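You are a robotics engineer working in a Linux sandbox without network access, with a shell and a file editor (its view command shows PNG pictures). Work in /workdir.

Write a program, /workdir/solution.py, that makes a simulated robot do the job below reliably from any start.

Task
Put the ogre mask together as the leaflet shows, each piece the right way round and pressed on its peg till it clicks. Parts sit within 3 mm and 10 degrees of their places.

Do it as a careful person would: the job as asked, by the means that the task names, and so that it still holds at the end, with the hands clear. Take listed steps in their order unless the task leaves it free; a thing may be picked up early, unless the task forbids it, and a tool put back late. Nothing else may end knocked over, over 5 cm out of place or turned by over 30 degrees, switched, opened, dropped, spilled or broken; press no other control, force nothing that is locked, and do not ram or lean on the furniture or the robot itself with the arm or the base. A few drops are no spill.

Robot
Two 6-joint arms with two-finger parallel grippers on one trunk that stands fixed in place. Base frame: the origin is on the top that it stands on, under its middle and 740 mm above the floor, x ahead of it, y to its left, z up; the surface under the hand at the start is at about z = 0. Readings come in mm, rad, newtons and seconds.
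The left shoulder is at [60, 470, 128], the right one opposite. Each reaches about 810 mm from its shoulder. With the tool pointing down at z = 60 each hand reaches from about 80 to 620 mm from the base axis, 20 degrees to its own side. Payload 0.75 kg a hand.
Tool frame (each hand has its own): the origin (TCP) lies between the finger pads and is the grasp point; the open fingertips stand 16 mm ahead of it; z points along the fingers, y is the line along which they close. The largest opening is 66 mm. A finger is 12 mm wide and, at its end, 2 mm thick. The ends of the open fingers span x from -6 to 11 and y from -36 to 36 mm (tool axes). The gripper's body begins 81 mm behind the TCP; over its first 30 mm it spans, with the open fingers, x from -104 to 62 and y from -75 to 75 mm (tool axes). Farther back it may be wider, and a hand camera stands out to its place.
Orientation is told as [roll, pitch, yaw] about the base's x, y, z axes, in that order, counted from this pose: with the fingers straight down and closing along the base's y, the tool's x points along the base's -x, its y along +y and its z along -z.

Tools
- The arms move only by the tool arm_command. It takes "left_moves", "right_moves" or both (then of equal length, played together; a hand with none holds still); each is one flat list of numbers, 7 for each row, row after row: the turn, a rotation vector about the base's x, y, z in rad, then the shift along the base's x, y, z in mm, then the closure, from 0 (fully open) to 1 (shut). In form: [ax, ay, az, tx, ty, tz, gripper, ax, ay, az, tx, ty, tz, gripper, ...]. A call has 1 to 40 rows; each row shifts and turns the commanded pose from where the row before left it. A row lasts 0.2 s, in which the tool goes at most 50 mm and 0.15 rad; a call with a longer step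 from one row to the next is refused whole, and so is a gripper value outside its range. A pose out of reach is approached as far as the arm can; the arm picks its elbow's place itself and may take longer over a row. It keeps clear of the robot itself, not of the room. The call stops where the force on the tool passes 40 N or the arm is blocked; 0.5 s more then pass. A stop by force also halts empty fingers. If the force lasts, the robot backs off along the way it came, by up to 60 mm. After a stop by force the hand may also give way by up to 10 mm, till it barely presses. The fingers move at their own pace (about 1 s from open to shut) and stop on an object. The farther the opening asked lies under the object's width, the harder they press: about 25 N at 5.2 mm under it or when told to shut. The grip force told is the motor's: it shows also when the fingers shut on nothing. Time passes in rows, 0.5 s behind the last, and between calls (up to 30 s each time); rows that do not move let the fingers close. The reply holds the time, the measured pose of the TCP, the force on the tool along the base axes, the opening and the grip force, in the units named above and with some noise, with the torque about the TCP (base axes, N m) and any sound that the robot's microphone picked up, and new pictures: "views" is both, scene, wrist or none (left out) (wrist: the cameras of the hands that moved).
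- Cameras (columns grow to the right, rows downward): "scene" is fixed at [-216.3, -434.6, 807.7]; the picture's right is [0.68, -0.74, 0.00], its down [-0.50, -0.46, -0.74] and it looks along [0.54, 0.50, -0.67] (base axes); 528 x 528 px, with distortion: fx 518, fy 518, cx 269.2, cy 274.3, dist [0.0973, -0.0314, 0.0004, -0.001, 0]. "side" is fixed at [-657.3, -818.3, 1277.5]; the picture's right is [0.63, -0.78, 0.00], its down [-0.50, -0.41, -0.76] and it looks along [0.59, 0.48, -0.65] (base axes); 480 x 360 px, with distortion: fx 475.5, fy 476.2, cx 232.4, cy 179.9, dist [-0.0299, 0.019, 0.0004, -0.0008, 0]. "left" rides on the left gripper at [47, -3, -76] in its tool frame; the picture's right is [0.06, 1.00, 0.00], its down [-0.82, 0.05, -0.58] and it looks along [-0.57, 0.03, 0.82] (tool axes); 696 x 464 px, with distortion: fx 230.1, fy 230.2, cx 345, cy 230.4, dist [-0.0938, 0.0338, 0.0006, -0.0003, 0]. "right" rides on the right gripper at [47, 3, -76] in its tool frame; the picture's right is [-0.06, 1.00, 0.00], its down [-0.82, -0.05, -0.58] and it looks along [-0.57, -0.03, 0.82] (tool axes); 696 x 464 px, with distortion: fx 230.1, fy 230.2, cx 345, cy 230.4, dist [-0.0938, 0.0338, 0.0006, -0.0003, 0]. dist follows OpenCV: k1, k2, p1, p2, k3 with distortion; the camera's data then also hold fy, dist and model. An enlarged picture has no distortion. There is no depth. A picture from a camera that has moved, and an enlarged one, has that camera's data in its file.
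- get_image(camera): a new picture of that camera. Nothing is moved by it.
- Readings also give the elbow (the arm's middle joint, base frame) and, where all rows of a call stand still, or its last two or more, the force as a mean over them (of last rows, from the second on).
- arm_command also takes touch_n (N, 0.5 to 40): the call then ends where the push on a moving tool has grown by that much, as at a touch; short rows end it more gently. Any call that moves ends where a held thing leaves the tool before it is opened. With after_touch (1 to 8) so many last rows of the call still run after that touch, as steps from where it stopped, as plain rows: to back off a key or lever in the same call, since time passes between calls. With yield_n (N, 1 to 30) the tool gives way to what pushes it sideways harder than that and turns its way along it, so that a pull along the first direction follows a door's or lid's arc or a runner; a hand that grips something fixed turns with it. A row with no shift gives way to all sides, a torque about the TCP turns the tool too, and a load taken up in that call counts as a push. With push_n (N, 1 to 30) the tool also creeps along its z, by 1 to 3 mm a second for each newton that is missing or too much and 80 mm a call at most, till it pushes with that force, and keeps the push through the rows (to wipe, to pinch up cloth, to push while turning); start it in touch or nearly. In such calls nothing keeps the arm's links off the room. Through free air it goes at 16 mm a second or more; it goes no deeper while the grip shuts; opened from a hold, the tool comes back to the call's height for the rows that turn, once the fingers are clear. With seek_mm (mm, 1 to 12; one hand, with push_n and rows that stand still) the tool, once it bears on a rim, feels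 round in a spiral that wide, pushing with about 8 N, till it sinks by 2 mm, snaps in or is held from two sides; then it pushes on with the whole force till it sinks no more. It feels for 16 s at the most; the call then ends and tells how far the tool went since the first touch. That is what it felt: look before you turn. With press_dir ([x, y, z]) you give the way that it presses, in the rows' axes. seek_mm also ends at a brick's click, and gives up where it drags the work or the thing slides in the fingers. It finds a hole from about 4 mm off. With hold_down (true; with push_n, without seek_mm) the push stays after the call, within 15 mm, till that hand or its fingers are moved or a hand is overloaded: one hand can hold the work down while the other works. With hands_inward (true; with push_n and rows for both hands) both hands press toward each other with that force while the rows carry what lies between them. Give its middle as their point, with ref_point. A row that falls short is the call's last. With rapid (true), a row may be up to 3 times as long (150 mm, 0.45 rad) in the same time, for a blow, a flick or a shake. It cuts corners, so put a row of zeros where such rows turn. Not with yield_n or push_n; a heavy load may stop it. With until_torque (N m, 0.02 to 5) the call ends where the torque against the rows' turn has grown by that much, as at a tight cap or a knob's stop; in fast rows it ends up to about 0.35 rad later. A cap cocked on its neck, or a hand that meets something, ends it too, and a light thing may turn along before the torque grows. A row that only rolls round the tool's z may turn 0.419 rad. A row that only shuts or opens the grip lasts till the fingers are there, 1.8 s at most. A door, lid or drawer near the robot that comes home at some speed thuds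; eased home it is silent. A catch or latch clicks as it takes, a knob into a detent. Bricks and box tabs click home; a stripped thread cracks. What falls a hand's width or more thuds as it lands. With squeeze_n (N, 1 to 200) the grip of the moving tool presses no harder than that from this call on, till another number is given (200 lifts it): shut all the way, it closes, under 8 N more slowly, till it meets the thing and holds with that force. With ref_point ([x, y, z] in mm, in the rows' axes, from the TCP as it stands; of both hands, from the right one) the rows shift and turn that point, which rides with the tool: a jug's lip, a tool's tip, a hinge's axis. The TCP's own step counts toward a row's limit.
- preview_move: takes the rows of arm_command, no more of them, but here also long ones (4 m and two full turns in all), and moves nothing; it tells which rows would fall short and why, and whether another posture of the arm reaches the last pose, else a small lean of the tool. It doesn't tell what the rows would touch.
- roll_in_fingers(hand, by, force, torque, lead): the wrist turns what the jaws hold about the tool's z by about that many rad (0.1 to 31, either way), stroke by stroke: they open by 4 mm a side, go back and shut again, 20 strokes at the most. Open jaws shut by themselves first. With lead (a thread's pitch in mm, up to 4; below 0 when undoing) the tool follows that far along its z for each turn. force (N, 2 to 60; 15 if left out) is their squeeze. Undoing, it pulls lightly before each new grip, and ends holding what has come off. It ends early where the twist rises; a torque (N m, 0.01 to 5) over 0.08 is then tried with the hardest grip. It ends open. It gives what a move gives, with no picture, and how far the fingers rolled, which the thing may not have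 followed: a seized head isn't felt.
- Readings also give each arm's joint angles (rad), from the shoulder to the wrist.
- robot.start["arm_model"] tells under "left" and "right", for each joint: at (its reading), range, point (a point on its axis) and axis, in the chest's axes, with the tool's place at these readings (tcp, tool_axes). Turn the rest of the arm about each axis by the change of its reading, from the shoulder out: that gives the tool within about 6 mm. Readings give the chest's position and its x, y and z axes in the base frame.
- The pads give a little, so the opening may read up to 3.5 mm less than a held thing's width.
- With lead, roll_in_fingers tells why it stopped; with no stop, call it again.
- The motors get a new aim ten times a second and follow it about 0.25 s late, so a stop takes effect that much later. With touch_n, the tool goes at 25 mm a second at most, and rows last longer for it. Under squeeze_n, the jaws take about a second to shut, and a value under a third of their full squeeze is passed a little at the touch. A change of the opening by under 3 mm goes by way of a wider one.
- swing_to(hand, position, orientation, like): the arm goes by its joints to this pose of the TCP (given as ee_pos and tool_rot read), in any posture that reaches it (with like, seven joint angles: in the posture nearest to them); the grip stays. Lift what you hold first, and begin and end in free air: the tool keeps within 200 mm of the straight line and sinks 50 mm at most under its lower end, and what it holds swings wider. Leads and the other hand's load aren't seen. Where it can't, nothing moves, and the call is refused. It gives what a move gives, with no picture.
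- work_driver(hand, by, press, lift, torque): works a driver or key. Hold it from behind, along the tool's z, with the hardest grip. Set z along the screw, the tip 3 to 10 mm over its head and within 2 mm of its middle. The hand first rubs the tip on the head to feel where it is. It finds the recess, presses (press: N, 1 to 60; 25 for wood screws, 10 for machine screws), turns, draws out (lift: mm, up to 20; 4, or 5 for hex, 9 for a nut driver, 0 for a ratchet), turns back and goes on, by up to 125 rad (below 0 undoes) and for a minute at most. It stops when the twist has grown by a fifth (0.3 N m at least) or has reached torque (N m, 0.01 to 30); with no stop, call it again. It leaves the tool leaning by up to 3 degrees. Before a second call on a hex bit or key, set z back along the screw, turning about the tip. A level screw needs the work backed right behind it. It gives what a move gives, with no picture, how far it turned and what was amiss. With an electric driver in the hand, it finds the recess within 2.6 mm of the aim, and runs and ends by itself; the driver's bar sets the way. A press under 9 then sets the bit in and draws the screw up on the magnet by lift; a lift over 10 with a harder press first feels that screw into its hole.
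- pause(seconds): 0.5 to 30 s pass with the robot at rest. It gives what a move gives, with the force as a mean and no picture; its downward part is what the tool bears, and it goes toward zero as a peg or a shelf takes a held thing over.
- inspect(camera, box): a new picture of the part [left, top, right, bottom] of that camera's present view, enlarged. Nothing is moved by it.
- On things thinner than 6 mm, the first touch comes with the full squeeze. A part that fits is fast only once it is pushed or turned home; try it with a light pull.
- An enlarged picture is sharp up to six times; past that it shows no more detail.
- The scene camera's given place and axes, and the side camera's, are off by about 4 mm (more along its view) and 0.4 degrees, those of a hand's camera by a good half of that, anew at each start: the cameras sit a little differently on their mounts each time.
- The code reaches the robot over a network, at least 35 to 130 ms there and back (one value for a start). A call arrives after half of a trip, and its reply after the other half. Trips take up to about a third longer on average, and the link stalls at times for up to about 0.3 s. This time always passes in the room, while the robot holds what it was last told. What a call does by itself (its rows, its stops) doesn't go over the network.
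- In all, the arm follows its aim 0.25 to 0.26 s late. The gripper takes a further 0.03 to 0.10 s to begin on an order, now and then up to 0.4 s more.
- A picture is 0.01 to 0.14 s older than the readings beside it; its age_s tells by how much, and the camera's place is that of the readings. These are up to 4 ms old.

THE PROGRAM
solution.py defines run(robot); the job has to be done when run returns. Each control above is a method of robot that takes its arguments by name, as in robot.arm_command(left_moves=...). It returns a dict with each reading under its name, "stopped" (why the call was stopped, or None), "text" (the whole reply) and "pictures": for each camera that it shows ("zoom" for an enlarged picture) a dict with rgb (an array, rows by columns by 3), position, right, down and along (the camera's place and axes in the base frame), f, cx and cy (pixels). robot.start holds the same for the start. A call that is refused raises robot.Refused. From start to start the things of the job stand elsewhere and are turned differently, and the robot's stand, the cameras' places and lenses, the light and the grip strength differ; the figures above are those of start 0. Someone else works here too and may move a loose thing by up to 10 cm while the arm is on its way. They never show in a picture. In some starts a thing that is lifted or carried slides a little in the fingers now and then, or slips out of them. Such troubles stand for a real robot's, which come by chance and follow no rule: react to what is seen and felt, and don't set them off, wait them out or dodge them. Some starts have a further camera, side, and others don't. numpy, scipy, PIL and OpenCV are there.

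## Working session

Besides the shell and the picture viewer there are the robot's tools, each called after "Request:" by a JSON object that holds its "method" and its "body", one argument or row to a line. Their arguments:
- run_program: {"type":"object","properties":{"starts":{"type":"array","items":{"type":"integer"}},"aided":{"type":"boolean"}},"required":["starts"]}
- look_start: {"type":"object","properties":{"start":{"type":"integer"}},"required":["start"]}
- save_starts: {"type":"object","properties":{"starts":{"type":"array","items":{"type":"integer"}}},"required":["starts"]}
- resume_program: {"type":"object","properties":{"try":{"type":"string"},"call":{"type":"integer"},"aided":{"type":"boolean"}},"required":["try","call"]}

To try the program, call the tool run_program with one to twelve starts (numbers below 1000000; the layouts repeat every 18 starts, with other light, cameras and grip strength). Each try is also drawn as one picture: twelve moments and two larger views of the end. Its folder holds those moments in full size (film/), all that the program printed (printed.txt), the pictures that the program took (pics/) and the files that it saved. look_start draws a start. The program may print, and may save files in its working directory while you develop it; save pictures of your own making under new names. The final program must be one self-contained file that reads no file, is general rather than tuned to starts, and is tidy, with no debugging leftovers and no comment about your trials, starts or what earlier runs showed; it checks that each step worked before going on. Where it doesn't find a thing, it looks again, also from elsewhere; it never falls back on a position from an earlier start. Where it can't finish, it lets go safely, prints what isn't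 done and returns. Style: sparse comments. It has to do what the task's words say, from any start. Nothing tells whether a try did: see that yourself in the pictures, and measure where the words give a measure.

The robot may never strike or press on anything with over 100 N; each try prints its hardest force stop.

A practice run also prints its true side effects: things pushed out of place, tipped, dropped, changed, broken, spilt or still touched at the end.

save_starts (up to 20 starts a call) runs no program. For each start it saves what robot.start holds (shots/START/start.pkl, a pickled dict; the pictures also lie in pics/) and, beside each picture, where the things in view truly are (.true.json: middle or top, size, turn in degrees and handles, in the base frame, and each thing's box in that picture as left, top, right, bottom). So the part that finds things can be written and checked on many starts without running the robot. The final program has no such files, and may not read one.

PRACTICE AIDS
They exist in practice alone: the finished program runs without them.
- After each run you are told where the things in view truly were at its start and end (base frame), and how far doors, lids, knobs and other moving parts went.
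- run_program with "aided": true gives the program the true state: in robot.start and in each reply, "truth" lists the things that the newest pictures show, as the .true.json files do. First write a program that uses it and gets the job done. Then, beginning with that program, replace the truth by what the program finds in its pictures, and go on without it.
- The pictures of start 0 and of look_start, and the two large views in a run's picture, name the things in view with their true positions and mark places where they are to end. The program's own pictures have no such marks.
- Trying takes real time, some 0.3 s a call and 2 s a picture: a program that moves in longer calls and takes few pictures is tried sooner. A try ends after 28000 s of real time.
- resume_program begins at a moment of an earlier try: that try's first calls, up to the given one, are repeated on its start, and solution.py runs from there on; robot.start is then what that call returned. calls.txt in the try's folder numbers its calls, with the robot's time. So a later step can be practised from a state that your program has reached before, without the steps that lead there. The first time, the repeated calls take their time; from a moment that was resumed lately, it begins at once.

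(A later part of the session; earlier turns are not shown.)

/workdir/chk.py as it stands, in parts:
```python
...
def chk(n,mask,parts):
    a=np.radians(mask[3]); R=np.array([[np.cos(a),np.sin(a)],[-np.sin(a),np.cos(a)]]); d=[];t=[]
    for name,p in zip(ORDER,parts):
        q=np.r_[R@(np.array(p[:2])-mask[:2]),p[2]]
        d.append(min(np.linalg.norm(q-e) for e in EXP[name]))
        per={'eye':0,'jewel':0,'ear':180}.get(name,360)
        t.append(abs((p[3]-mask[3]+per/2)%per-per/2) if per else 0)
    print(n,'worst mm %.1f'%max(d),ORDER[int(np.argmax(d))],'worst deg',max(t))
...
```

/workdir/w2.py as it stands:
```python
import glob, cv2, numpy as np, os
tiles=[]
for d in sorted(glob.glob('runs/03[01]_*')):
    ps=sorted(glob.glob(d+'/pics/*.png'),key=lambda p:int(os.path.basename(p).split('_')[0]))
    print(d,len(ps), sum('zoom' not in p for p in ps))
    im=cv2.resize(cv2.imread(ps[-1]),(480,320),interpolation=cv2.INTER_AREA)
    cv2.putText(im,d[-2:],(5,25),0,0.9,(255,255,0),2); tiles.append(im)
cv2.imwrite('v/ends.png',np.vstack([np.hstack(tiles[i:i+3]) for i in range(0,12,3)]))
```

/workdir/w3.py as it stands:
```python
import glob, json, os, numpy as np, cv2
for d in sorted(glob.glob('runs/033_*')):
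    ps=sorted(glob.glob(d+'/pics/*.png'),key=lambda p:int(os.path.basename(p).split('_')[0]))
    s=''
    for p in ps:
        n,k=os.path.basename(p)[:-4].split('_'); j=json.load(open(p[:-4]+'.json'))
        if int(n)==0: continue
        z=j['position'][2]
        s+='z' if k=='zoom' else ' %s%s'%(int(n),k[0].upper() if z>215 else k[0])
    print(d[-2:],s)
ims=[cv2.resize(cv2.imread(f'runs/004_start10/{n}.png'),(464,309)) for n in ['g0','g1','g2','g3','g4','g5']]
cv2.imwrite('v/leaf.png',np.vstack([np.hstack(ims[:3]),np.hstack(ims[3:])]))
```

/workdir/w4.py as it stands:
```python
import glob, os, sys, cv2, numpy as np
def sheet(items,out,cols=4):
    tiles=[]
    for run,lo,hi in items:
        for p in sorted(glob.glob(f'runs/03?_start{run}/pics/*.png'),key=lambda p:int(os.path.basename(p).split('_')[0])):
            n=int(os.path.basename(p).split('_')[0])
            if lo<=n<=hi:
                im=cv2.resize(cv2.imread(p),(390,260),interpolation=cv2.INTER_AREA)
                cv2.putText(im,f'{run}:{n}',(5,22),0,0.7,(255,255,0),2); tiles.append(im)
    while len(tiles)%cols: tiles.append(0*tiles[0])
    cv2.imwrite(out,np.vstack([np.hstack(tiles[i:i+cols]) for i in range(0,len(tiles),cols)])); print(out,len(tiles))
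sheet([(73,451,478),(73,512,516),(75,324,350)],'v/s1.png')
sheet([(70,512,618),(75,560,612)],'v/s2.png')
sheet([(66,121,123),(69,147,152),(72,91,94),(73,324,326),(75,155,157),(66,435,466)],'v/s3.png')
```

View /workdir/v/s1.png

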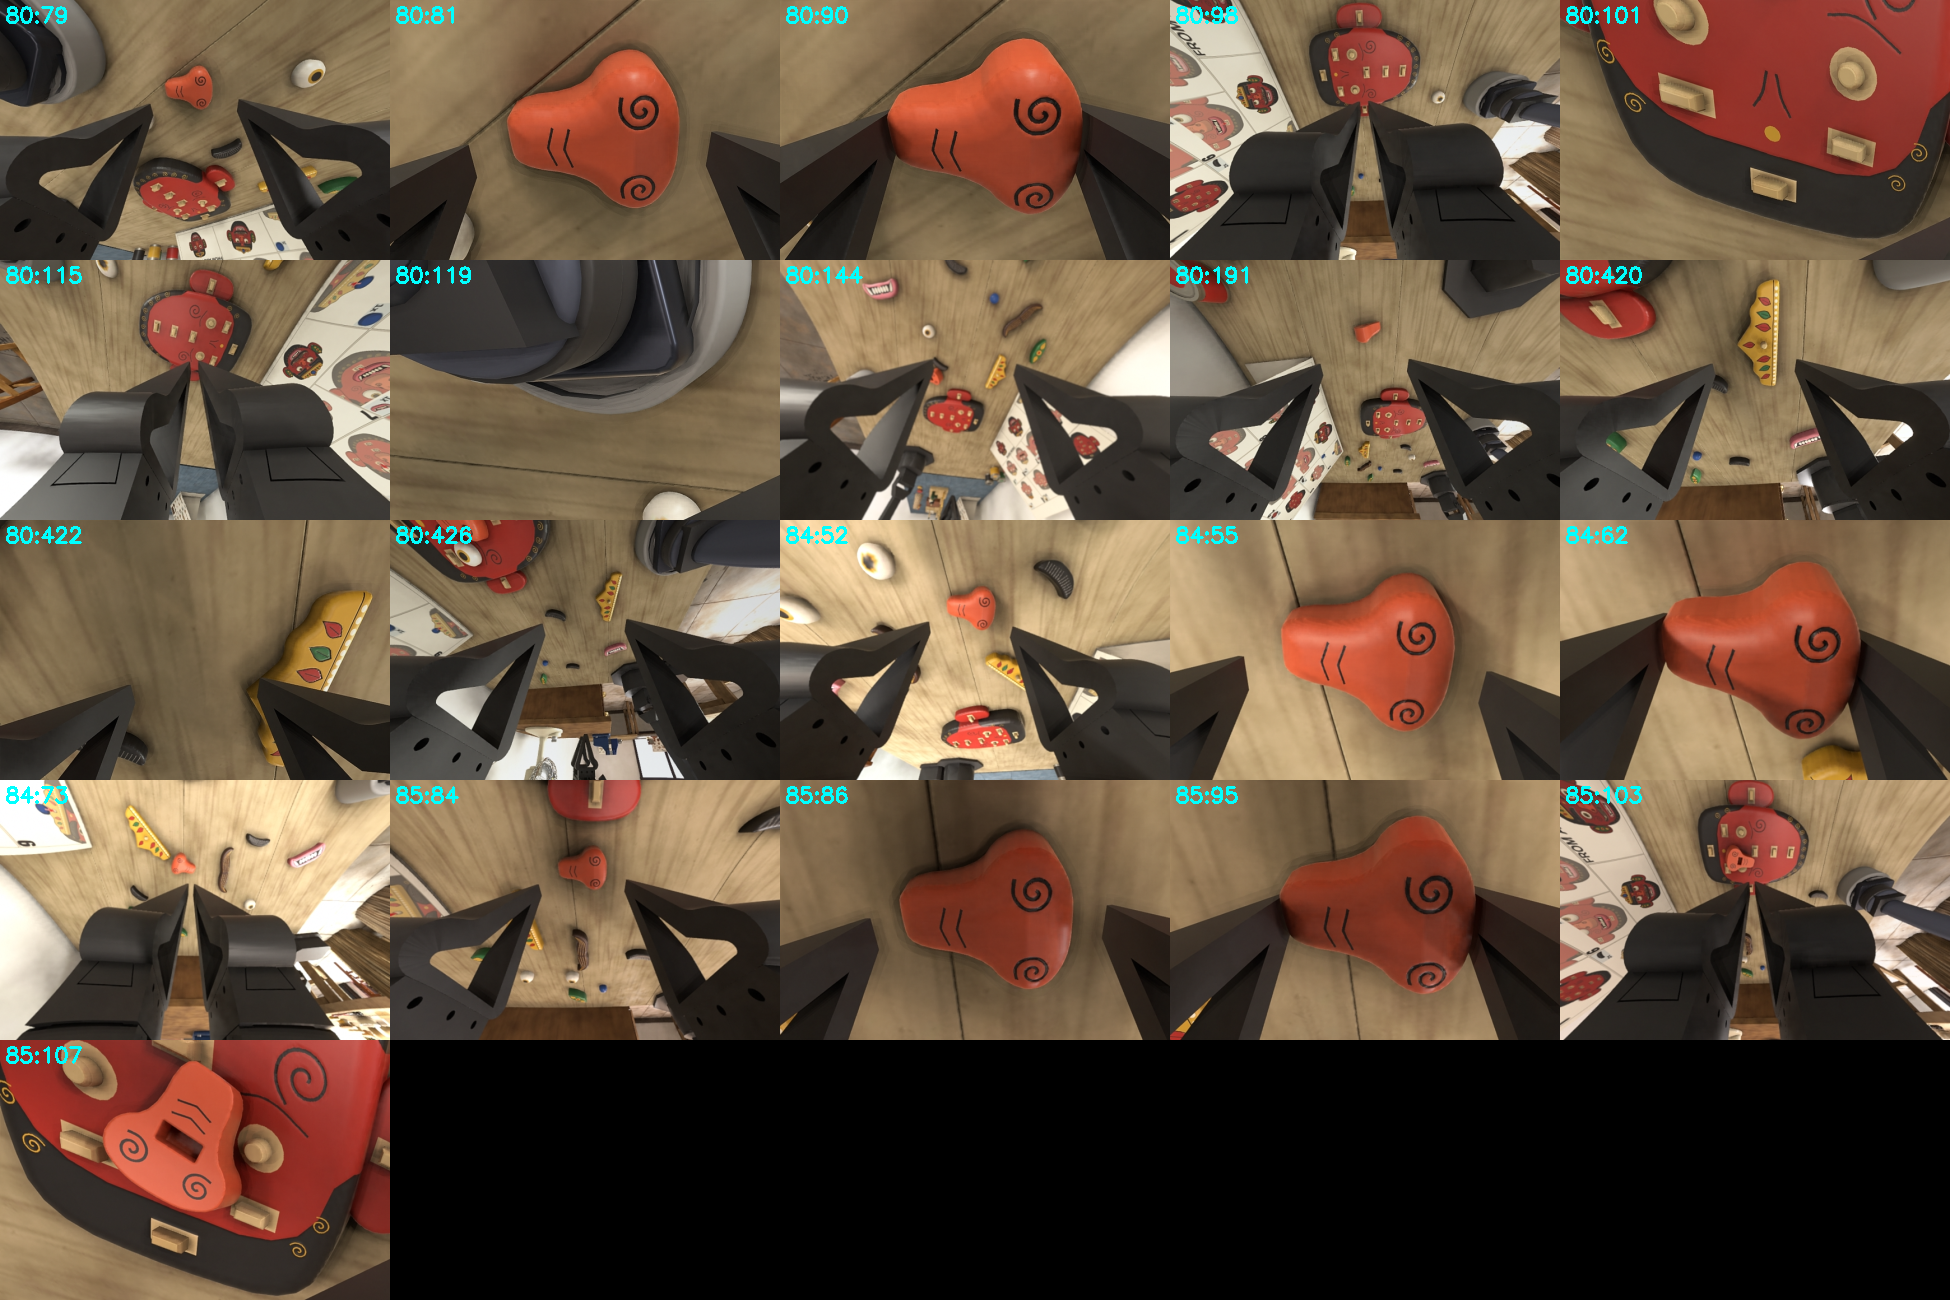

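View /workdir/v/s2.png

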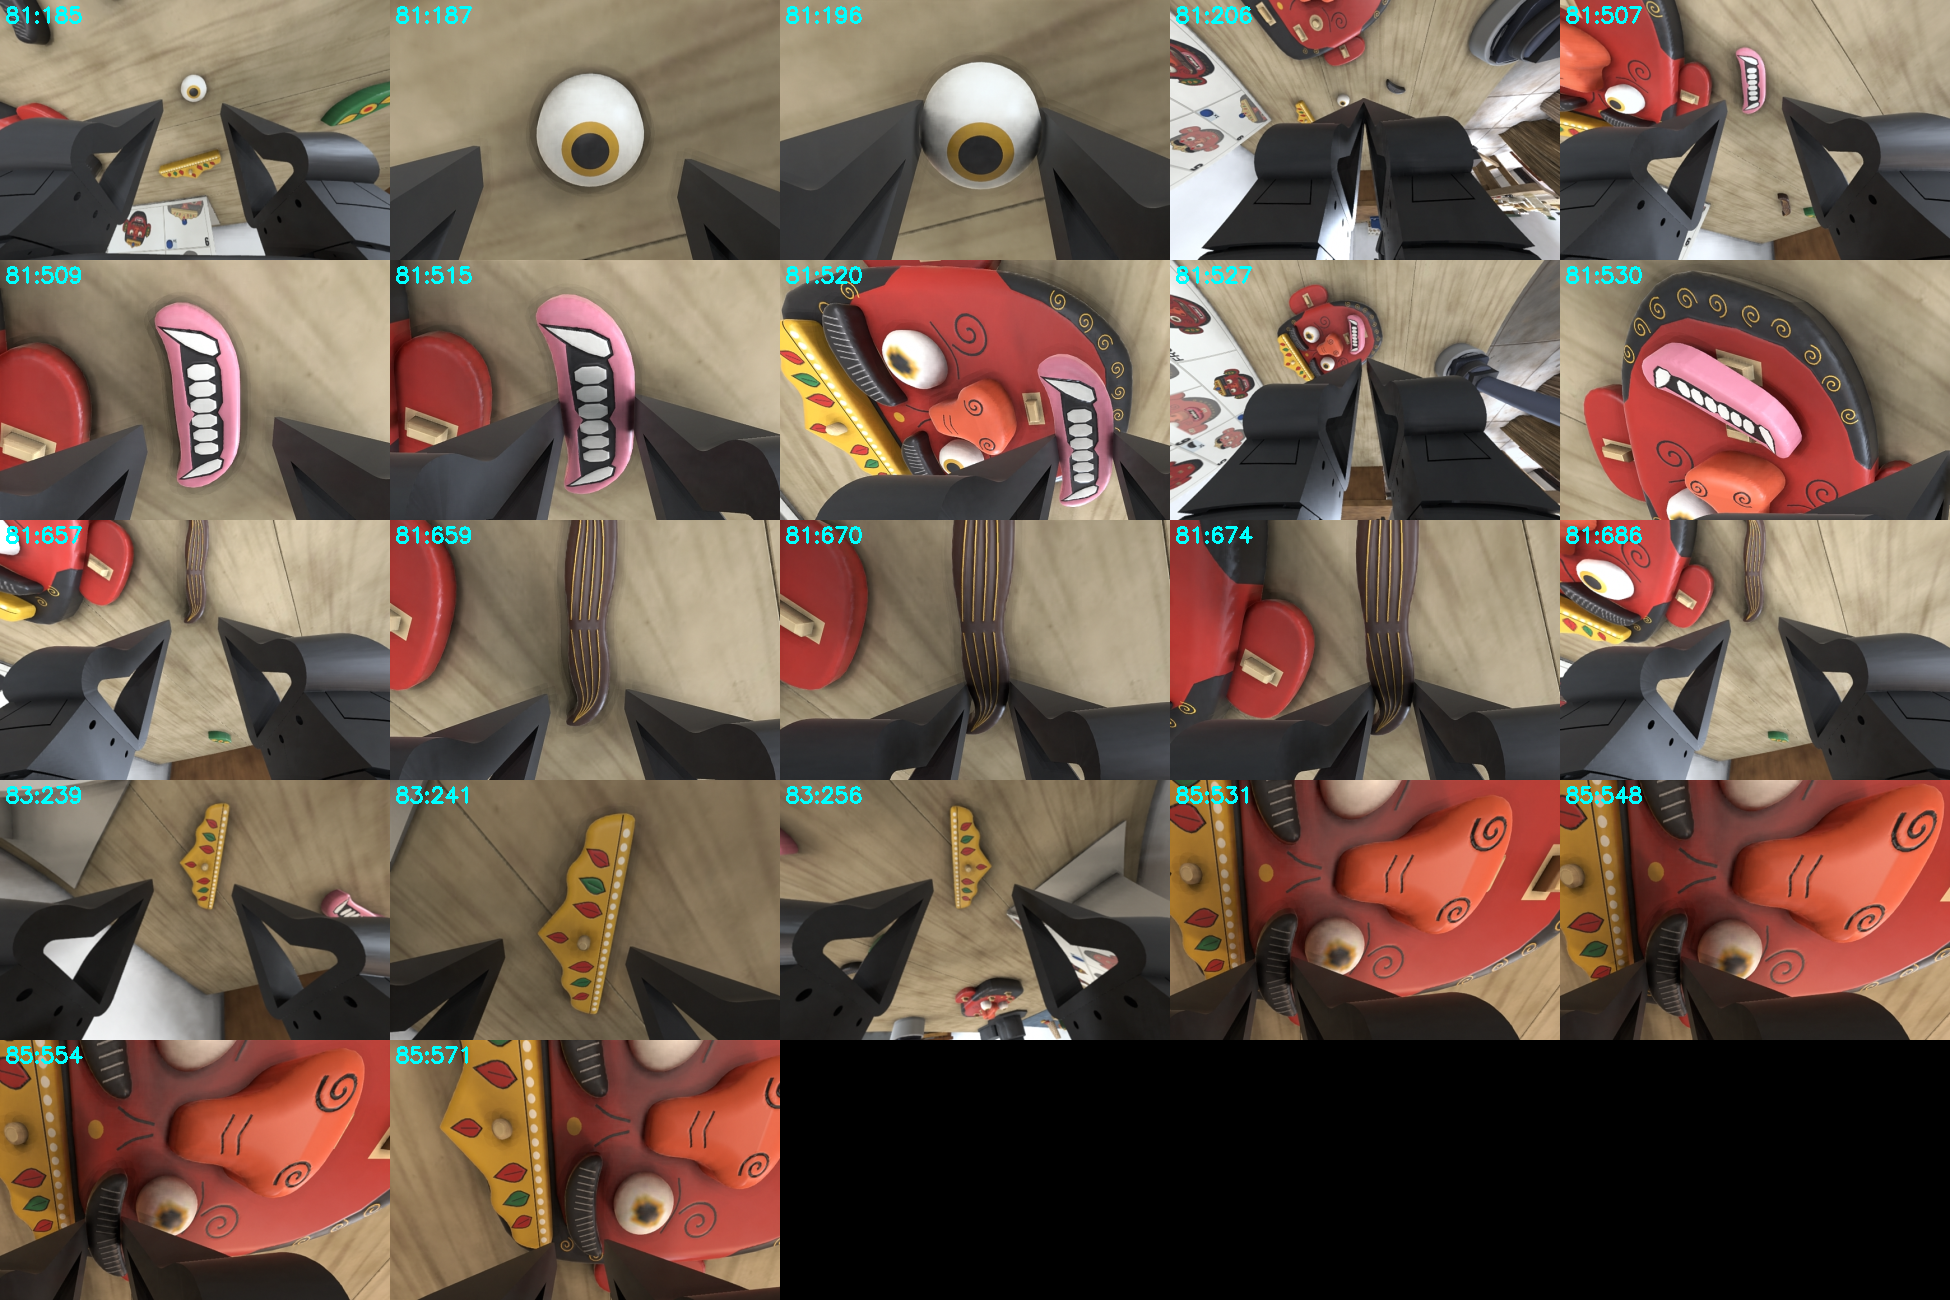

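Request:
{"method": "run_program", "body": {
  "starts": [86,87,88,89,90,91]
}}

```text
start 86: the program ran to its end; ended at 1030 s after 821 calls; force stops 0; side effects: none; picture: runs/034_start86/film.png
truly, at the start (base frame, mm): ogre mask middle [276.0, -107.0, 19.0], turned -110.0 degrees; carved nose middle [427.0, 49.0, 15.0], turned -121.0 degrees; round eye middle [339.0, 143.0, 10.0], turned -31.0 degrees; round eye middle [510.0, 134.0, 10.0], turned -97.0 degrees; gilt diadem middle [421.0, 187.0, 12.0], turned 143.0 degrees; eyebrow middle [72.0, 32.0, 8.0], turned -54.0 degrees; eyebrow middle [179.0, 136.0, 8.0], turned -141.0 degrees; fanged mouth middle [170.0, 310.0, 8.0], turned 143.0 degrees; moustache middle [495.0, 287.0, 8.0], turned -138.0 degrees; ear ornament middle [348.0, 290.0, 10.0], turned 85.0 degrees; ear ornament middle [573.0, 206.0, 10.0], turned -11.0 degrees; brow jewel middle [230.0, 174.0, 8.0], turned 137.0 degrees; leaflet middle [583.0, -159.0, 133.0], turned -99.0 degrees
truly, at the end (base frame, mm): ogre mask middle [275.0, -108.0, 19.0], turned -110.0 degrees; carved nose middle [276.0, -108.0, 45.0], turned -111.0 degrees; round eye middle [310.0, -84.0, 40.0], turned -51.0 degrees; round eye middle [286.0, -148.0, 40.0], turned -120.0 degrees; gilt diadem middle [365.0, -141.0, 42.0], turned -111.0 degrees; eyebrow middle [314.0, -161.0, 38.0], turned -111.0 degrees; eyebrow middle [340.0, -93.0, 38.0], turned -111.0 degrees; fanged mouth middle [206.0, -82.0, 38.0], turned -111.0 degrees; moustache middle [238.0, -94.0, 38.0], turned -110.0 degrees; ear ornament middle [313.0, -26.0, 24.0], turned 69.0 degrees; ear ornament middle [250.0, -194.0, 24.0], turned -109.0 degrees; brow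 jewel middle [359.0, -139.0, 53.0], turned 119.0 degrees; leaflet middle [583.0, -159.0, 133.0], turned -99.0 degrees; enamel tin middle [518.0, -569.0, 26.0], turned -99.0 degrees; enamel tin middle [586.0, -525.0, 26.0], turned -99.0 degrees; desk fan speed dial middle [539.0, 679.0, 202.0], turned to 0.0 degrees (shut 0.0, open 120.0)
truly, parts that move: desk fan speed dial turns from 0 (shut) to 120 (open) degrees: 0 at the start, 0 to 0 on the way, 0 at the end
The mask is put together.

start 87: the program ran to its end; ended at 955 s after 750 calls; force stops 0; side effects: none; picture: runs/034_start87/film.png
truly, at the start (base frame, mm): ogre mask middle [282.0, -88.0, 19.0], turned -119.0 degrees; carved nose middle [405.0, 354.0, 15.0], turned -6.0 degrees; round eye middle [168.0, 116.0, 10.0], turned 91.0 degrees; round eye middle [331.0, 143.0, 10.0], turned -178.0 degrees; gilt diadem middle [429.0, 91.0, 12.0], turned -89.0 degrees; eyebrow middle [517.0, 348.0, 8.0], turned -136.0 degrees; eyebrow middle [165.0, 248.0, 8.0], turned -156.0 degrees; fanged mouth middle [294.0, 387.0, 8.0], turned 67.0 degrees; moustache middle [365.0, 299.0, 8.0], turned 139.0 degrees; ear ornament middle [456.0, 217.0, 10.0], turned -83.0 degrees; ear ornament middle [560.0, 198.0, 10.0], turned -28.0 degrees; brow jewel middle [253.0, 227.0, 8.0], turned -48.0 degrees; leaflet middle [619.0, -124.0, 133.0], turned -99.0 degrees
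truly, at the end (base frame, mm): ogre mask middle [281.0, -90.0, 19.0], turned -119.0 degrees; carved nose middle [282.0, -90.0, 45.0], turned -119.0 degrees; round eye middle [286.0, -131.0, 40.0], turned 62.0 degrees; round eye middle [319.0, -72.0, 40.0], turned 154.0 degrees; gilt diadem middle [365.0, -136.0, 42.0], turned -119.0 degrees; eyebrow middle [347.0, -85.0, 38.0], turned -119.0 degrees; eyebrow middle [312.0, -148.0, 38.0], turned -119.0 degrees; fanged mouth middle [217.0, -55.0, 38.0], turned -119.0 degrees; moustache middle [247.0, -71.0, 38.0], turned -119.0 degrees; ear ornament middle [330.0, -14.0, 24.0], turned -118.0 degrees; ear ornament middle [244.0, -172.0, 24.0], turned -117.0 degrees; brow jewel middle [360.0, -133.0, 53.0], turned -77.0 degrees; enamel tin middle [553.0, -534.0, 26.0], turned -99.0 degrees; enamel tin middle [621.0, -489.0, 26.0], turned -99.0 degrees; leaflet middle [619.0, -124.0, 133.0], turned -99.0 degrees; enamel tin middle [535.0, -642.0, 26.0], turned -99.0 degrees
truly, parts that move: desk fan speed dial turns from 0 (shut) to 120 (open) degrees: 0 at the start, 0 to 0 on the way, 0 at the end
The mask is put together.

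start 88: the program ran to its end; ended at 976 s after 766 calls; force stops 0; side effects: none; picture: runs/034_start88/film.png
truly, at the start (base frame, mm): ogre mask middle [268.0, -118.0, 19.0], turned -89.0 degrees; carved nose middle [328.0, 50.0, 15.0], turned -99.0 degrees; round eye middle [122.0, 100.0, 10.0], turned -4.0 degrees; round eye middle [438.0, 227.0, 10.0], turned -18.0 degrees; gilt diadem middle [414.0, 71.0, 12.0], turned -99.0 degrees; eyebrow middle [469.0, 169.0, 8.0], turned 58.0 degrees; eyebrow middle [177.0, 301.0, 8.0], turned -37.0 degrees; fanged mouth middle [320.0, 356.0, 8.0], turned -67.0 degrees; moustache middle [329.0, 201.0, 8.0], turned -111.0 degrees; ear ornament middle [214.0, 182.0, 10.0], turned 63.0 degrees; ear ornament middle [428.0, 326.0, 10.0], turned 10.0 degrees; brow jewel middle [582.0, 198.0, 8.0], turned 56.0 degrees; leaflet middle [583.0, -159.0, 133.0], turned -99.0 degrees
truly, at the end (base frame, mm): ogre mask middle [267.0, -120.0, 19.0], turned -90.0 degrees; carved nose middle [267.0, -120.0, 45.0], turned -90.0 degrees; round eye middle [291.0, -154.0, 40.0], turned -5.0 degrees; round eye middle [291.0, -86.0, 40.0], turned -18.0 degrees; gilt diadem middle [362.0, -120.0, 42.0], turned -90.0 degrees; eyebrow middle [322.0, -156.0, 38.0], turned -90.0 degrees; eyebrow middle [322.0, -84.0, 38.0], turned -91.0 degrees; fanged mouth middle [193.0, -120.0, 38.0], turned -90.0 degrees; moustache middle [227.0, -120.0, 38.0], turned -90.0 degrees; ear ornament middle [273.0, -210.0, 24.0], turned -90.0 degrees; ear ornament middle [273.0, -30.0, 24.0], turned -89.0 degrees; brow jewel middle [356.0, -120.0, 53.0], turned 26.0 degrees; leaflet middle [583.0, -159.0, 133.0], turned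 -99.0 degrees; enamel tin middle [518.0, -569.0, 26.0], turned -99.0 degrees; enamel tin middle [586.0, -525.0, 26.0], turned -99.0 degrees; enamel tin middle [500.0, -678.0, 26.0], turned -99.0 degrees
truly, parts that move: desk fan speed dial turns from 0 (shut) to 120 (open) degrees: 0 at the start, 0 to 0 on the way, 0 at the end
The mask is put together.

start 89: the program ran to its end; ended at 1088 s after 823 calls; force stops 0; side effects: none; picture: runs/034_start89/film.png
truly, at the start (base frame, mm): ogre mask middle [305.0, -94.0, 19.0], turned -108.0 degrees; carved nose middle [362.0, 120.0, 15.0], turned -125.0 degrees; round eye middle [160.0, 325.0, 10.0], turned -117.0 degrees; round eye middle [242.0, 282.0, 10.0], turned 110.0 degrees; gilt diadem middle [548.0, 172.0, 12.0], turned -139.0 degrees; eyebrow middle [477.0, 368.0, 8.0], turned -46.0 degrees; eyebrow middle [146.0, 129.0, 8.0], turned -101.0 degrees; fanged mouth middle [140.0, 39.0, 8.0], turned -38.0 degrees; moustache middle [599.0, 346.0, 8.0], turned 121.0 degrees; ear ornament middle [493.0, 264.0, 10.0], turned 135.0 degrees; ear ornament middle [436.0, 175.0, 10.0], turned 120.0 degrees; brow jewel middle [345.0, 194.0, 8.0], turned 128.0 degrees; leaflet middle [619.0, -124.0, 133.0], turned -99.0 degrees
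truly, at the end (base frame, mm): ogre mask middle [304.0, -95.0, 19.0], turned -108.0 degrees; carved nose middle [305.0, -95.0, 45.0], turned -108.0 degrees; round eye middle [338.0, -70.0, 40.0], turned -165.0 degrees; round eye middle [317.0, -134.0, 40.0], turned 62.0 degrees; gilt diadem middle [395.0, -125.0, 42.0], turned -109.0 degrees; eyebrow middle [368.0, -78.0, 38.0], turned -109.0 degrees; eyebrow middle [346.0, -146.0, 38.0], turned -108.0 degrees; fanged mouth middle [234.0, -72.0, 38.0], turned -108.0 degrees; moustache middle [267.0, -82.0, 38.0], turned -108.0 degrees; ear ornament middle [338.0, -11.0, 24.0], turned 72.0 degrees; ear ornament middle [282.0, -182.0, 24.0], turned 72.0 degrees; brow jewel middle [389.0, -122.0, 53.0], turned 110.0 degrees; enamel tin middle [553.0, -534.0, 26.0], turned -99.0 degrees; enamel tin middle [621.0, -489.0, 26.0], turned -99.0 degrees; leaflet middle [619.0, -124.0, 133.0], turned -99.0 degrees; enamel tin middle [535.0, -642.0, 26.0], turned -99.0 degrees
The mask is put together.

start 90: the program ran to its end; ended at 904 s after 739 calls; force stops 0; side effects: none; picture: runs/034_start90/film.png
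truly, at the start (base frame, mm): ogre mask middle [309.0, -107.0, 19.0], turned -99.0 degrees; carved nose middle [151.0, 45.0, 15.0], turned -160.0 degrees; round eye middle [370.0, 213.0, 10.0], turned 22.0 degrees; round eye middle [517.0, 334.0, 10.0], turned -64.0 degrees; gilt diadem middle [451.0, 108.0, 12.0], turned -90.0 degrees; eyebrow middle [102.0, 284.0, 8.0], turned -143.0 degrees; eyebrow middle [317.0, 281.0, 8.0], turned 120.0 degrees; fanged mouth middle [280.0, 241.0, 8.0], turned 141.0 degrees; moustache middle [665.0, 238.0, 8.0], turned -15.0 degrees; ear ornament middle [362.0, 352.0, 10.0], turned 98.0 degrees; ear ornament middle [507.0, 189.0, 10.0], turned 36.0 degrees; brow jewel middle [313.0, 149.0, 8.0], turned -17.0 degrees; leaflet middle [619.0, -124.0, 133.0], turned -99.0 degrees; desk fan speed dial middle [575.0, 714.0, 202.0], turned to 0.0 degrees (shut 0.0, open 120.0); desk fan middle [644.0, 703.0, 355.0], turned -99.0 degrees; desk fan vanes middle [603.0, 710.0, 420.0], turned to 0.0 degrees (shut 0.0, open 180.0)
truly, at the end (base frame, mm): ogre mask middle [306.0, -109.0, 19.0], turned -99.0 degrees; carved nose middle [307.0, -109.0, 45.0], turned -98.0 degrees; round eye middle [325.0, -147.0, 40.0], turned 17.0 degrees; round eye middle [336.0, -79.0, 40.0], turned -71.0 degrees; gilt diadem middle [401.0, -124.0, 42.0], turned -99.0 degrees; eyebrow middle [356.0, -153.0, 38.0], turned -99.0 degrees; eyebrow middle [366.0, -82.0, 38.0], turned -99.0 degrees; fanged mouth middle [234.0, -98.0, 38.0], turned -99.0 degrees; moustache middle [267.0, -103.0, 38.0], turned -99.0 degrees; ear ornament middle [326.0, -21.0, 24.0], turned 80.0 degrees; ear ornament middle [299.0, -199.0, 24.0], turned -99.0 degrees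; brow jewel middle [395.0, -123.0, 53.0], turned -26.0 degrees; enamel tin middle [553.0, -534.0, 26.0], turned -99.0 degrees; enamel tin middle [621.0, -489.0, 26.0], turned -99.0 degrees; leaflet middle [619.0, -124.0, 133.0], turned -99.0 degrees; enamel tin middle [535.0, -642.0, 26.0], turned -99.0 degrees
truly, parts that move: desk fan speed dial turns from 0 (shut) to 120 (open) degrees: 0 at the start, 0 to 0 on the way, 0 at the end; desk fan vanes turns from 0 (shut) to 180 (open) degrees: 0 at the start, 0 to 0 on the way, 0 at the end
The mask is put together.

start 91: the program ran to its end; ended at 813 s after 618 calls; force stops 0; side effects: none; picture: runs/034_start91/film.png
truly, at the start (base frame, mm): ogre mask middle [280.0, -110.0, 19.0], turned -99.0 degrees; carved nose middle [319.0, 33.0, 15.0], turned -90.0 degrees; round eye middle [95.0, 5.0, 10.0], turned -67.0 degrees; round eye middle [111.0, 86.0, 10.0], turned -141.0 degrees; gilt diadem middle [445.0, 58.0, 12.0], turned 45.0 degrees; eyebrow middle [153.0, 35.0, 8.0], turned -86.0 degrees; eyebrow middle [209.0, 116.0, 8.0], turned -169.0 degrees; fanged mouth middle [275.0, 257.0, 8.0], turned -25.0 degrees; moustache middle [93.0, 269.0, 8.0], turned -149.0 degrees; ear ornament middle [393.0, 174.0, 10.0], turned -107.0 degrees; ear ornament middle [316.0, 167.0, 10.0], turned 41.0 degrees; brow jewel middle [369.0, 312.0, 8.0], turned 42.0 degrees; leaflet middle [583.0, -159.0, 133.0], turned -99.0 degrees
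truly, at the end (base frame, mm): ogre mask middle [279.0, -111.0, 19.0], turned -99.0 degrees; carved nose middle [280.0, -111.0, 45.0], turned -99.0 degrees; round eye middle [308.0, -81.0, 40.0], turned -16.0 degrees; round eye middle [298.0, -148.0, 40.0], turned 180.0 degrees; gilt diadem middle [374.0, -126.0, 42.0], turned -99.0 degrees; eyebrow middle [328.0, -155.0, 38.0], turned -99.0 degrees; eyebrow middle [339.0, -84.0, 38.0], turned -100.0 degrees; fanged mouth middle [206.0, -99.0, 38.0], turned -99.0 degrees; moustache middle [240.0, -105.0, 38.0], turned -99.0 degrees; ear ornament middle [299.0, -23.0, 24.0], turned -99.0 degrees; ear ornament middle [271.0, -201.0, 24.0], turned -99.0 degrees; brow jewel middle [367.0, -125.0, 53.0], turned 34.0 degrees; leaflet middle [583.0, -159.0, 133.0], turned -99.0 degrees; enamel tin middle [518.0, -569.0, 26.0], turned -99.0 degrees; enamel tin middle [586.0, -525.0, 26.0], turned -99.0 degrees; desk fan speed dial middle [539.0, 679.0, 202.0], turned to 0.0 degrees (shut 0.0, open 120.0)
truly, parts that move: desk fan speed dial turns from 0 (shut) to 120 (open) degrees: 0 at the start, 0 to 0 on the way, 0 at the end
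The mask is put together.
```

```bash
cd /workdir; sed -i "s/033_/034_/" w3.py; python w3.py; cat > chk4.py <<'EOF'
from chk import chk
chk(86,(275,-108,19,-110),[(276,-108,45,-111),(310,-84,40,0),(286,-148,40,0),(365,-141,42,-111),(314,-161,38,-111),(340,-93,38,-111),(206,-82,38,-111),(238,-94,38,-110),(313,-26,24,69),(250,-194,24,-109),(359,-139,53,0)])
chk(87,(281,-90,19,-119),[(282,-90,45,-119),(286,-131,40,0),(319,-72,40,0),(365,-136,42,-119),(347,-85,38,-119),(312,-148,38,-119),(217,-55,38,-119),(247,-71,38,-119),(330,-14,24,-118),(244,-172,24,-117),(360,-133,53,0)])
chk(88,(267,-120,19,-90),[(267,-120,45,-90),(291,-154,40,0),(291,-86,40,0),(362,-120,42,-90),(322,-156,38,-90),(322,-84,38,-91),(193,-120,38,-90),(227,-120,38,-90),(273,-210,24,-90),(273,-30,24,-89),(356,-120,53,0)])
chk(89,(304,-95,19,-108),[(305,-95,45,-108),(338,-70,40,0),(317,-134,40,0),(395,-125,42,-109),(368,-78,38,-109),(346,-146,38,-108),(234,-72,38,-108),(267,-82,38,-108),(338,-11,24,72),(282,-182,24,72),(389,-122,53,0)])
chk(90,(306,-109,19,-99),[(307,-109,45,-98),(325,-147,40,0),(336,-79,40,0),(401,-124,42,-99),(356,-153,38,-99),(366,-82,38,-99),(234,-98,38,-99),(267,-103,38,-99),(326,-21,24,80),(299,-199,24,-99),(395,-123,53,0)])
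chk(91,(279,-111,19,-99),[(280,-111,45,-99),(308,-81,40,0),(298,-148,40,0),(374,-126,42,-99),(328,-155,38,-99),(339,-84,38,-100),(206,-99,38,-99),(240,-105,38,-99),(299,-23,24,-99),(271,-201,24,-99),(367,-125,53,0)])
EOF
python chk4.py; sed -i "s/03\[01\]_/03[34]_/" w2.py; python w2.py >/dev/null; cmp solution.py runs/034_start91/solution.py && cmp solution.py runs/033_start80/solution.py && echo same
```

```text
86 zz 7R 9Rzzz 21Lzzz 31Lzzzzzzzzzz 43L 46Lz 49Lz 54lzzz 84rzzzzz 122lzzz 165rzzzzz 201lzzz 228rzzzzz 266lzzz 293rzzzz 320Rzzzz 335rzzzzz 369lzzz 398rzzzzz 431lzzz 456rzzzzz 497lzzz 524rzzzzz 564lz 569Lzzz 575lzzz 601rzzzzzz 638r 654lzzz 680rzzzzzzzz 727r 742lzzz 765rzzzzzz 803r 815lzzz 841rzzzzzzz
87 zz 7R 10Rzzz 21Lzzz 33Lzzzzzzzz 43L 46Lzzz 52lzzz 83rzzzzz 121lzzz 148rzzzzzz 181r 196lzzz 226rzzzzz 268lzzz 295rzzzzz 333lzzz 358rzzzzz 402lzzz 427rzzzzz 464lzzz 494rzzzzz 532lzzz 558rzzzzz 592lzzz 620rzzzzzz 652r 667lzzz 690rzzzzzz 726r 742lzzz 767rzzzzzzz
88 zz 7R 10Rzzz 21Lzzz 30Lzzzzzzzzzzz 44L 47Lzzz 52lzzz 81r 84Rz 90lzzz 117rzzzzz 155lzzz 181rzzzzz 219lzzz 246rzzzzz 287lzzz 313rzzzzz 351lzzz 378rzzzzz 413lzzz 440rzzzzz 488lzzz 515rzzzzz 549lzzz 573rzzzzzz 606r 620lzzz 644rzzzzzz 676r 689lzzz 714rzzzzzz 743r 757lzzz 783rzzzzzzz
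89 zz 7R 10Rzzz 23Lzzz 33Lzzzzzzzz 44L 46Lzzz 52Lz 56lzzz 88rzzzzz 125lzzz 153r 156Rzz 164lzzz 192rzzzzz 230lzzz 255rzzzzz 296lzzz 322rz 334Rzzzz 349rzzzzz 402lzzz 428rzzzzz 463lzzz 491rzzzzz 537rzzzzz 575lzzz 613rzzzzzz 649r 662lzzz 687rzzzzzz 724r 741lzzz 768rzzzzzz 804r 819lzzz 844rzzzzzzz
90 zz 7R 10Rzzz 20lzzz 29Lzzzzzzzz 40Lz 44Lzz 52rzzzzz 93lzzz 121rzzzzzz 153r 168lzzz 198rzzzzz 237lzzz 265rzzzzz 308lzzz 332rzzzzz 368lzzz 395rzzzzz 432lzzz 459rzzzzz 501lzzz 534rzzzzzz 565r 579lzzz 604rzzzzzz 636r 650lzzz 675rzzzzzz 705r 722lzzz 747rzzzzzz 780rzz
91 zz 7R 9Rzzz 20Lzzz 30Lzzzzzzzzz 41Lzz 49rzzzzz 91rzzzzz 128rzzzzz 168lzzz 197rzzzzz 238rzzzzz 273lzzz 298rzzzzz 333lzzz 361rzzzzz 393lzzz 417rzzzzzz 451r 466lzzz 491rzzzzzz 527r 541lzzz 565rzzzzzz 599r 612lzzz 637rzzzzzzz
86 worst mm 1.2 ear worst deg 1.0
87 worst mm 0.9 ear worst deg 2.0
88 worst mm 0.8 nose worst deg 1.0
89 worst mm 1.0 eye worst deg 1.0
90 worst mm 0.9 mouth worst deg 1.0
91 worst mm 0.7 diadem worst deg 1.0
same
```

View /workdir/v/ends.png

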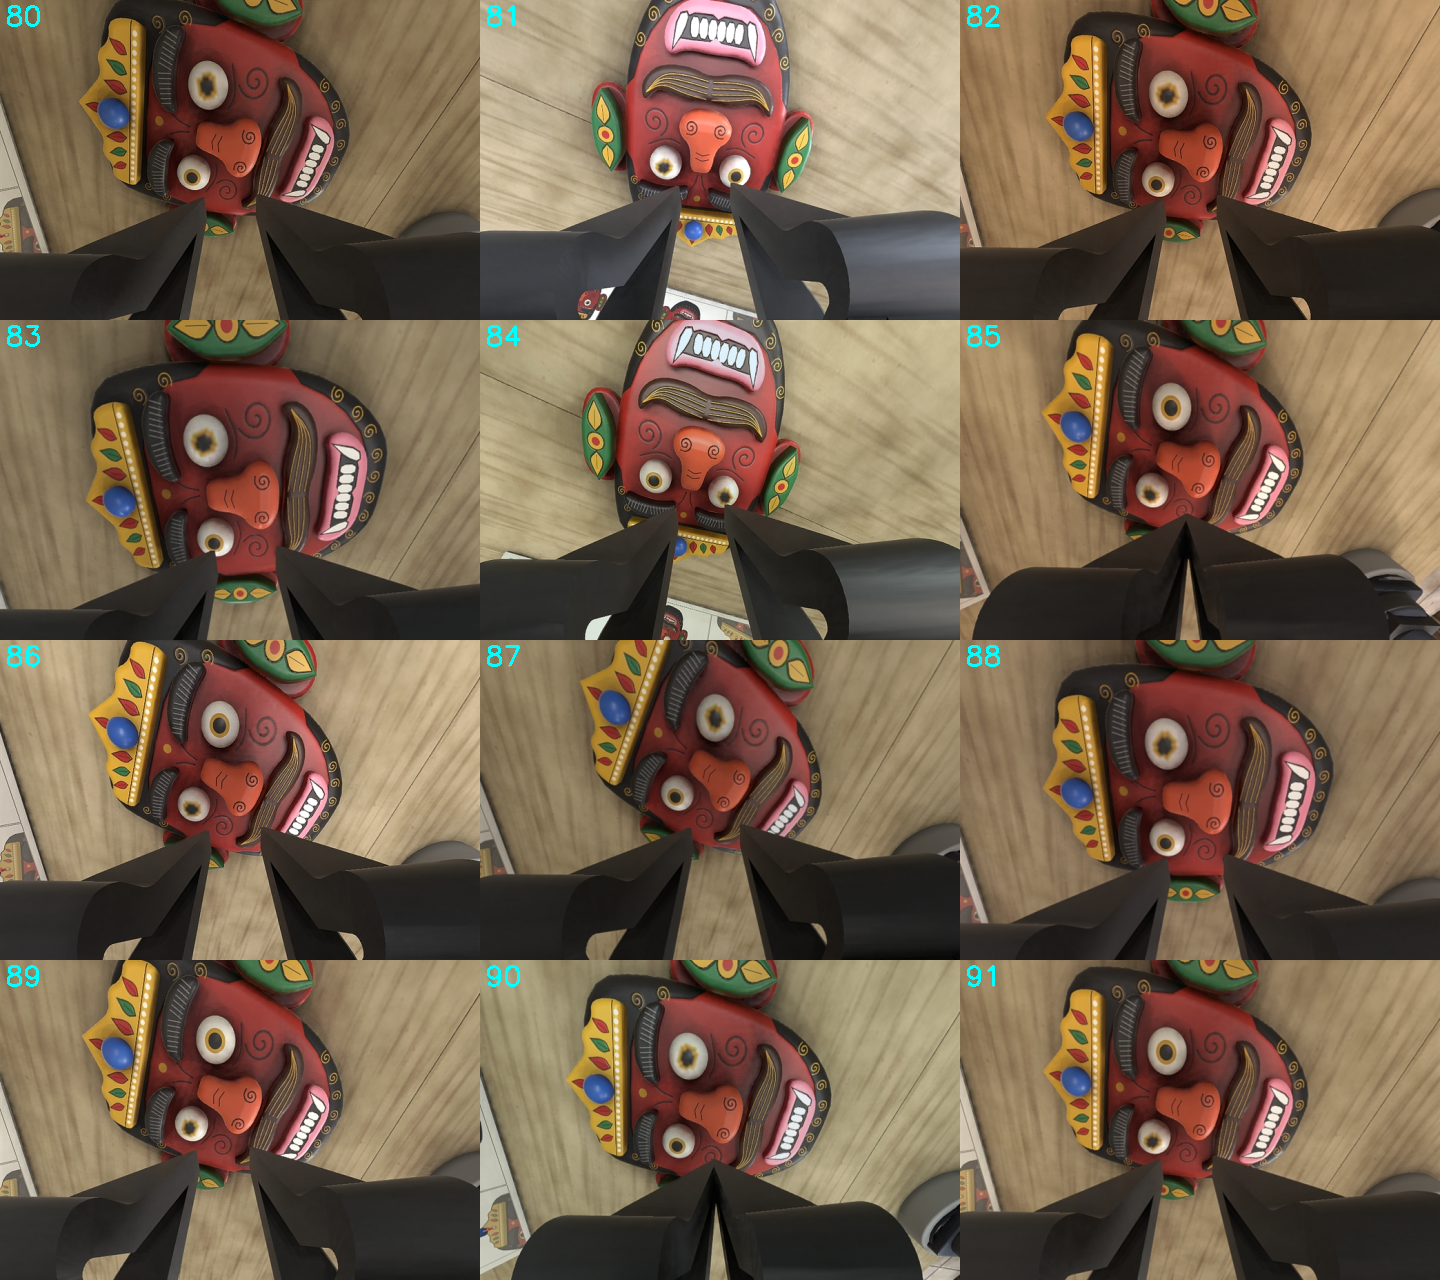

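```bash
cd /workdir; cat > w7.py <<'EOF'
exec(open('w4.py').read().split("sheet([(73")[0])
sheet([(86,293,324),(86,564,569),(89,322,338)],'v/s1.png',4)
EOF
python w7.py
```

```text
v/s1.png 16
```

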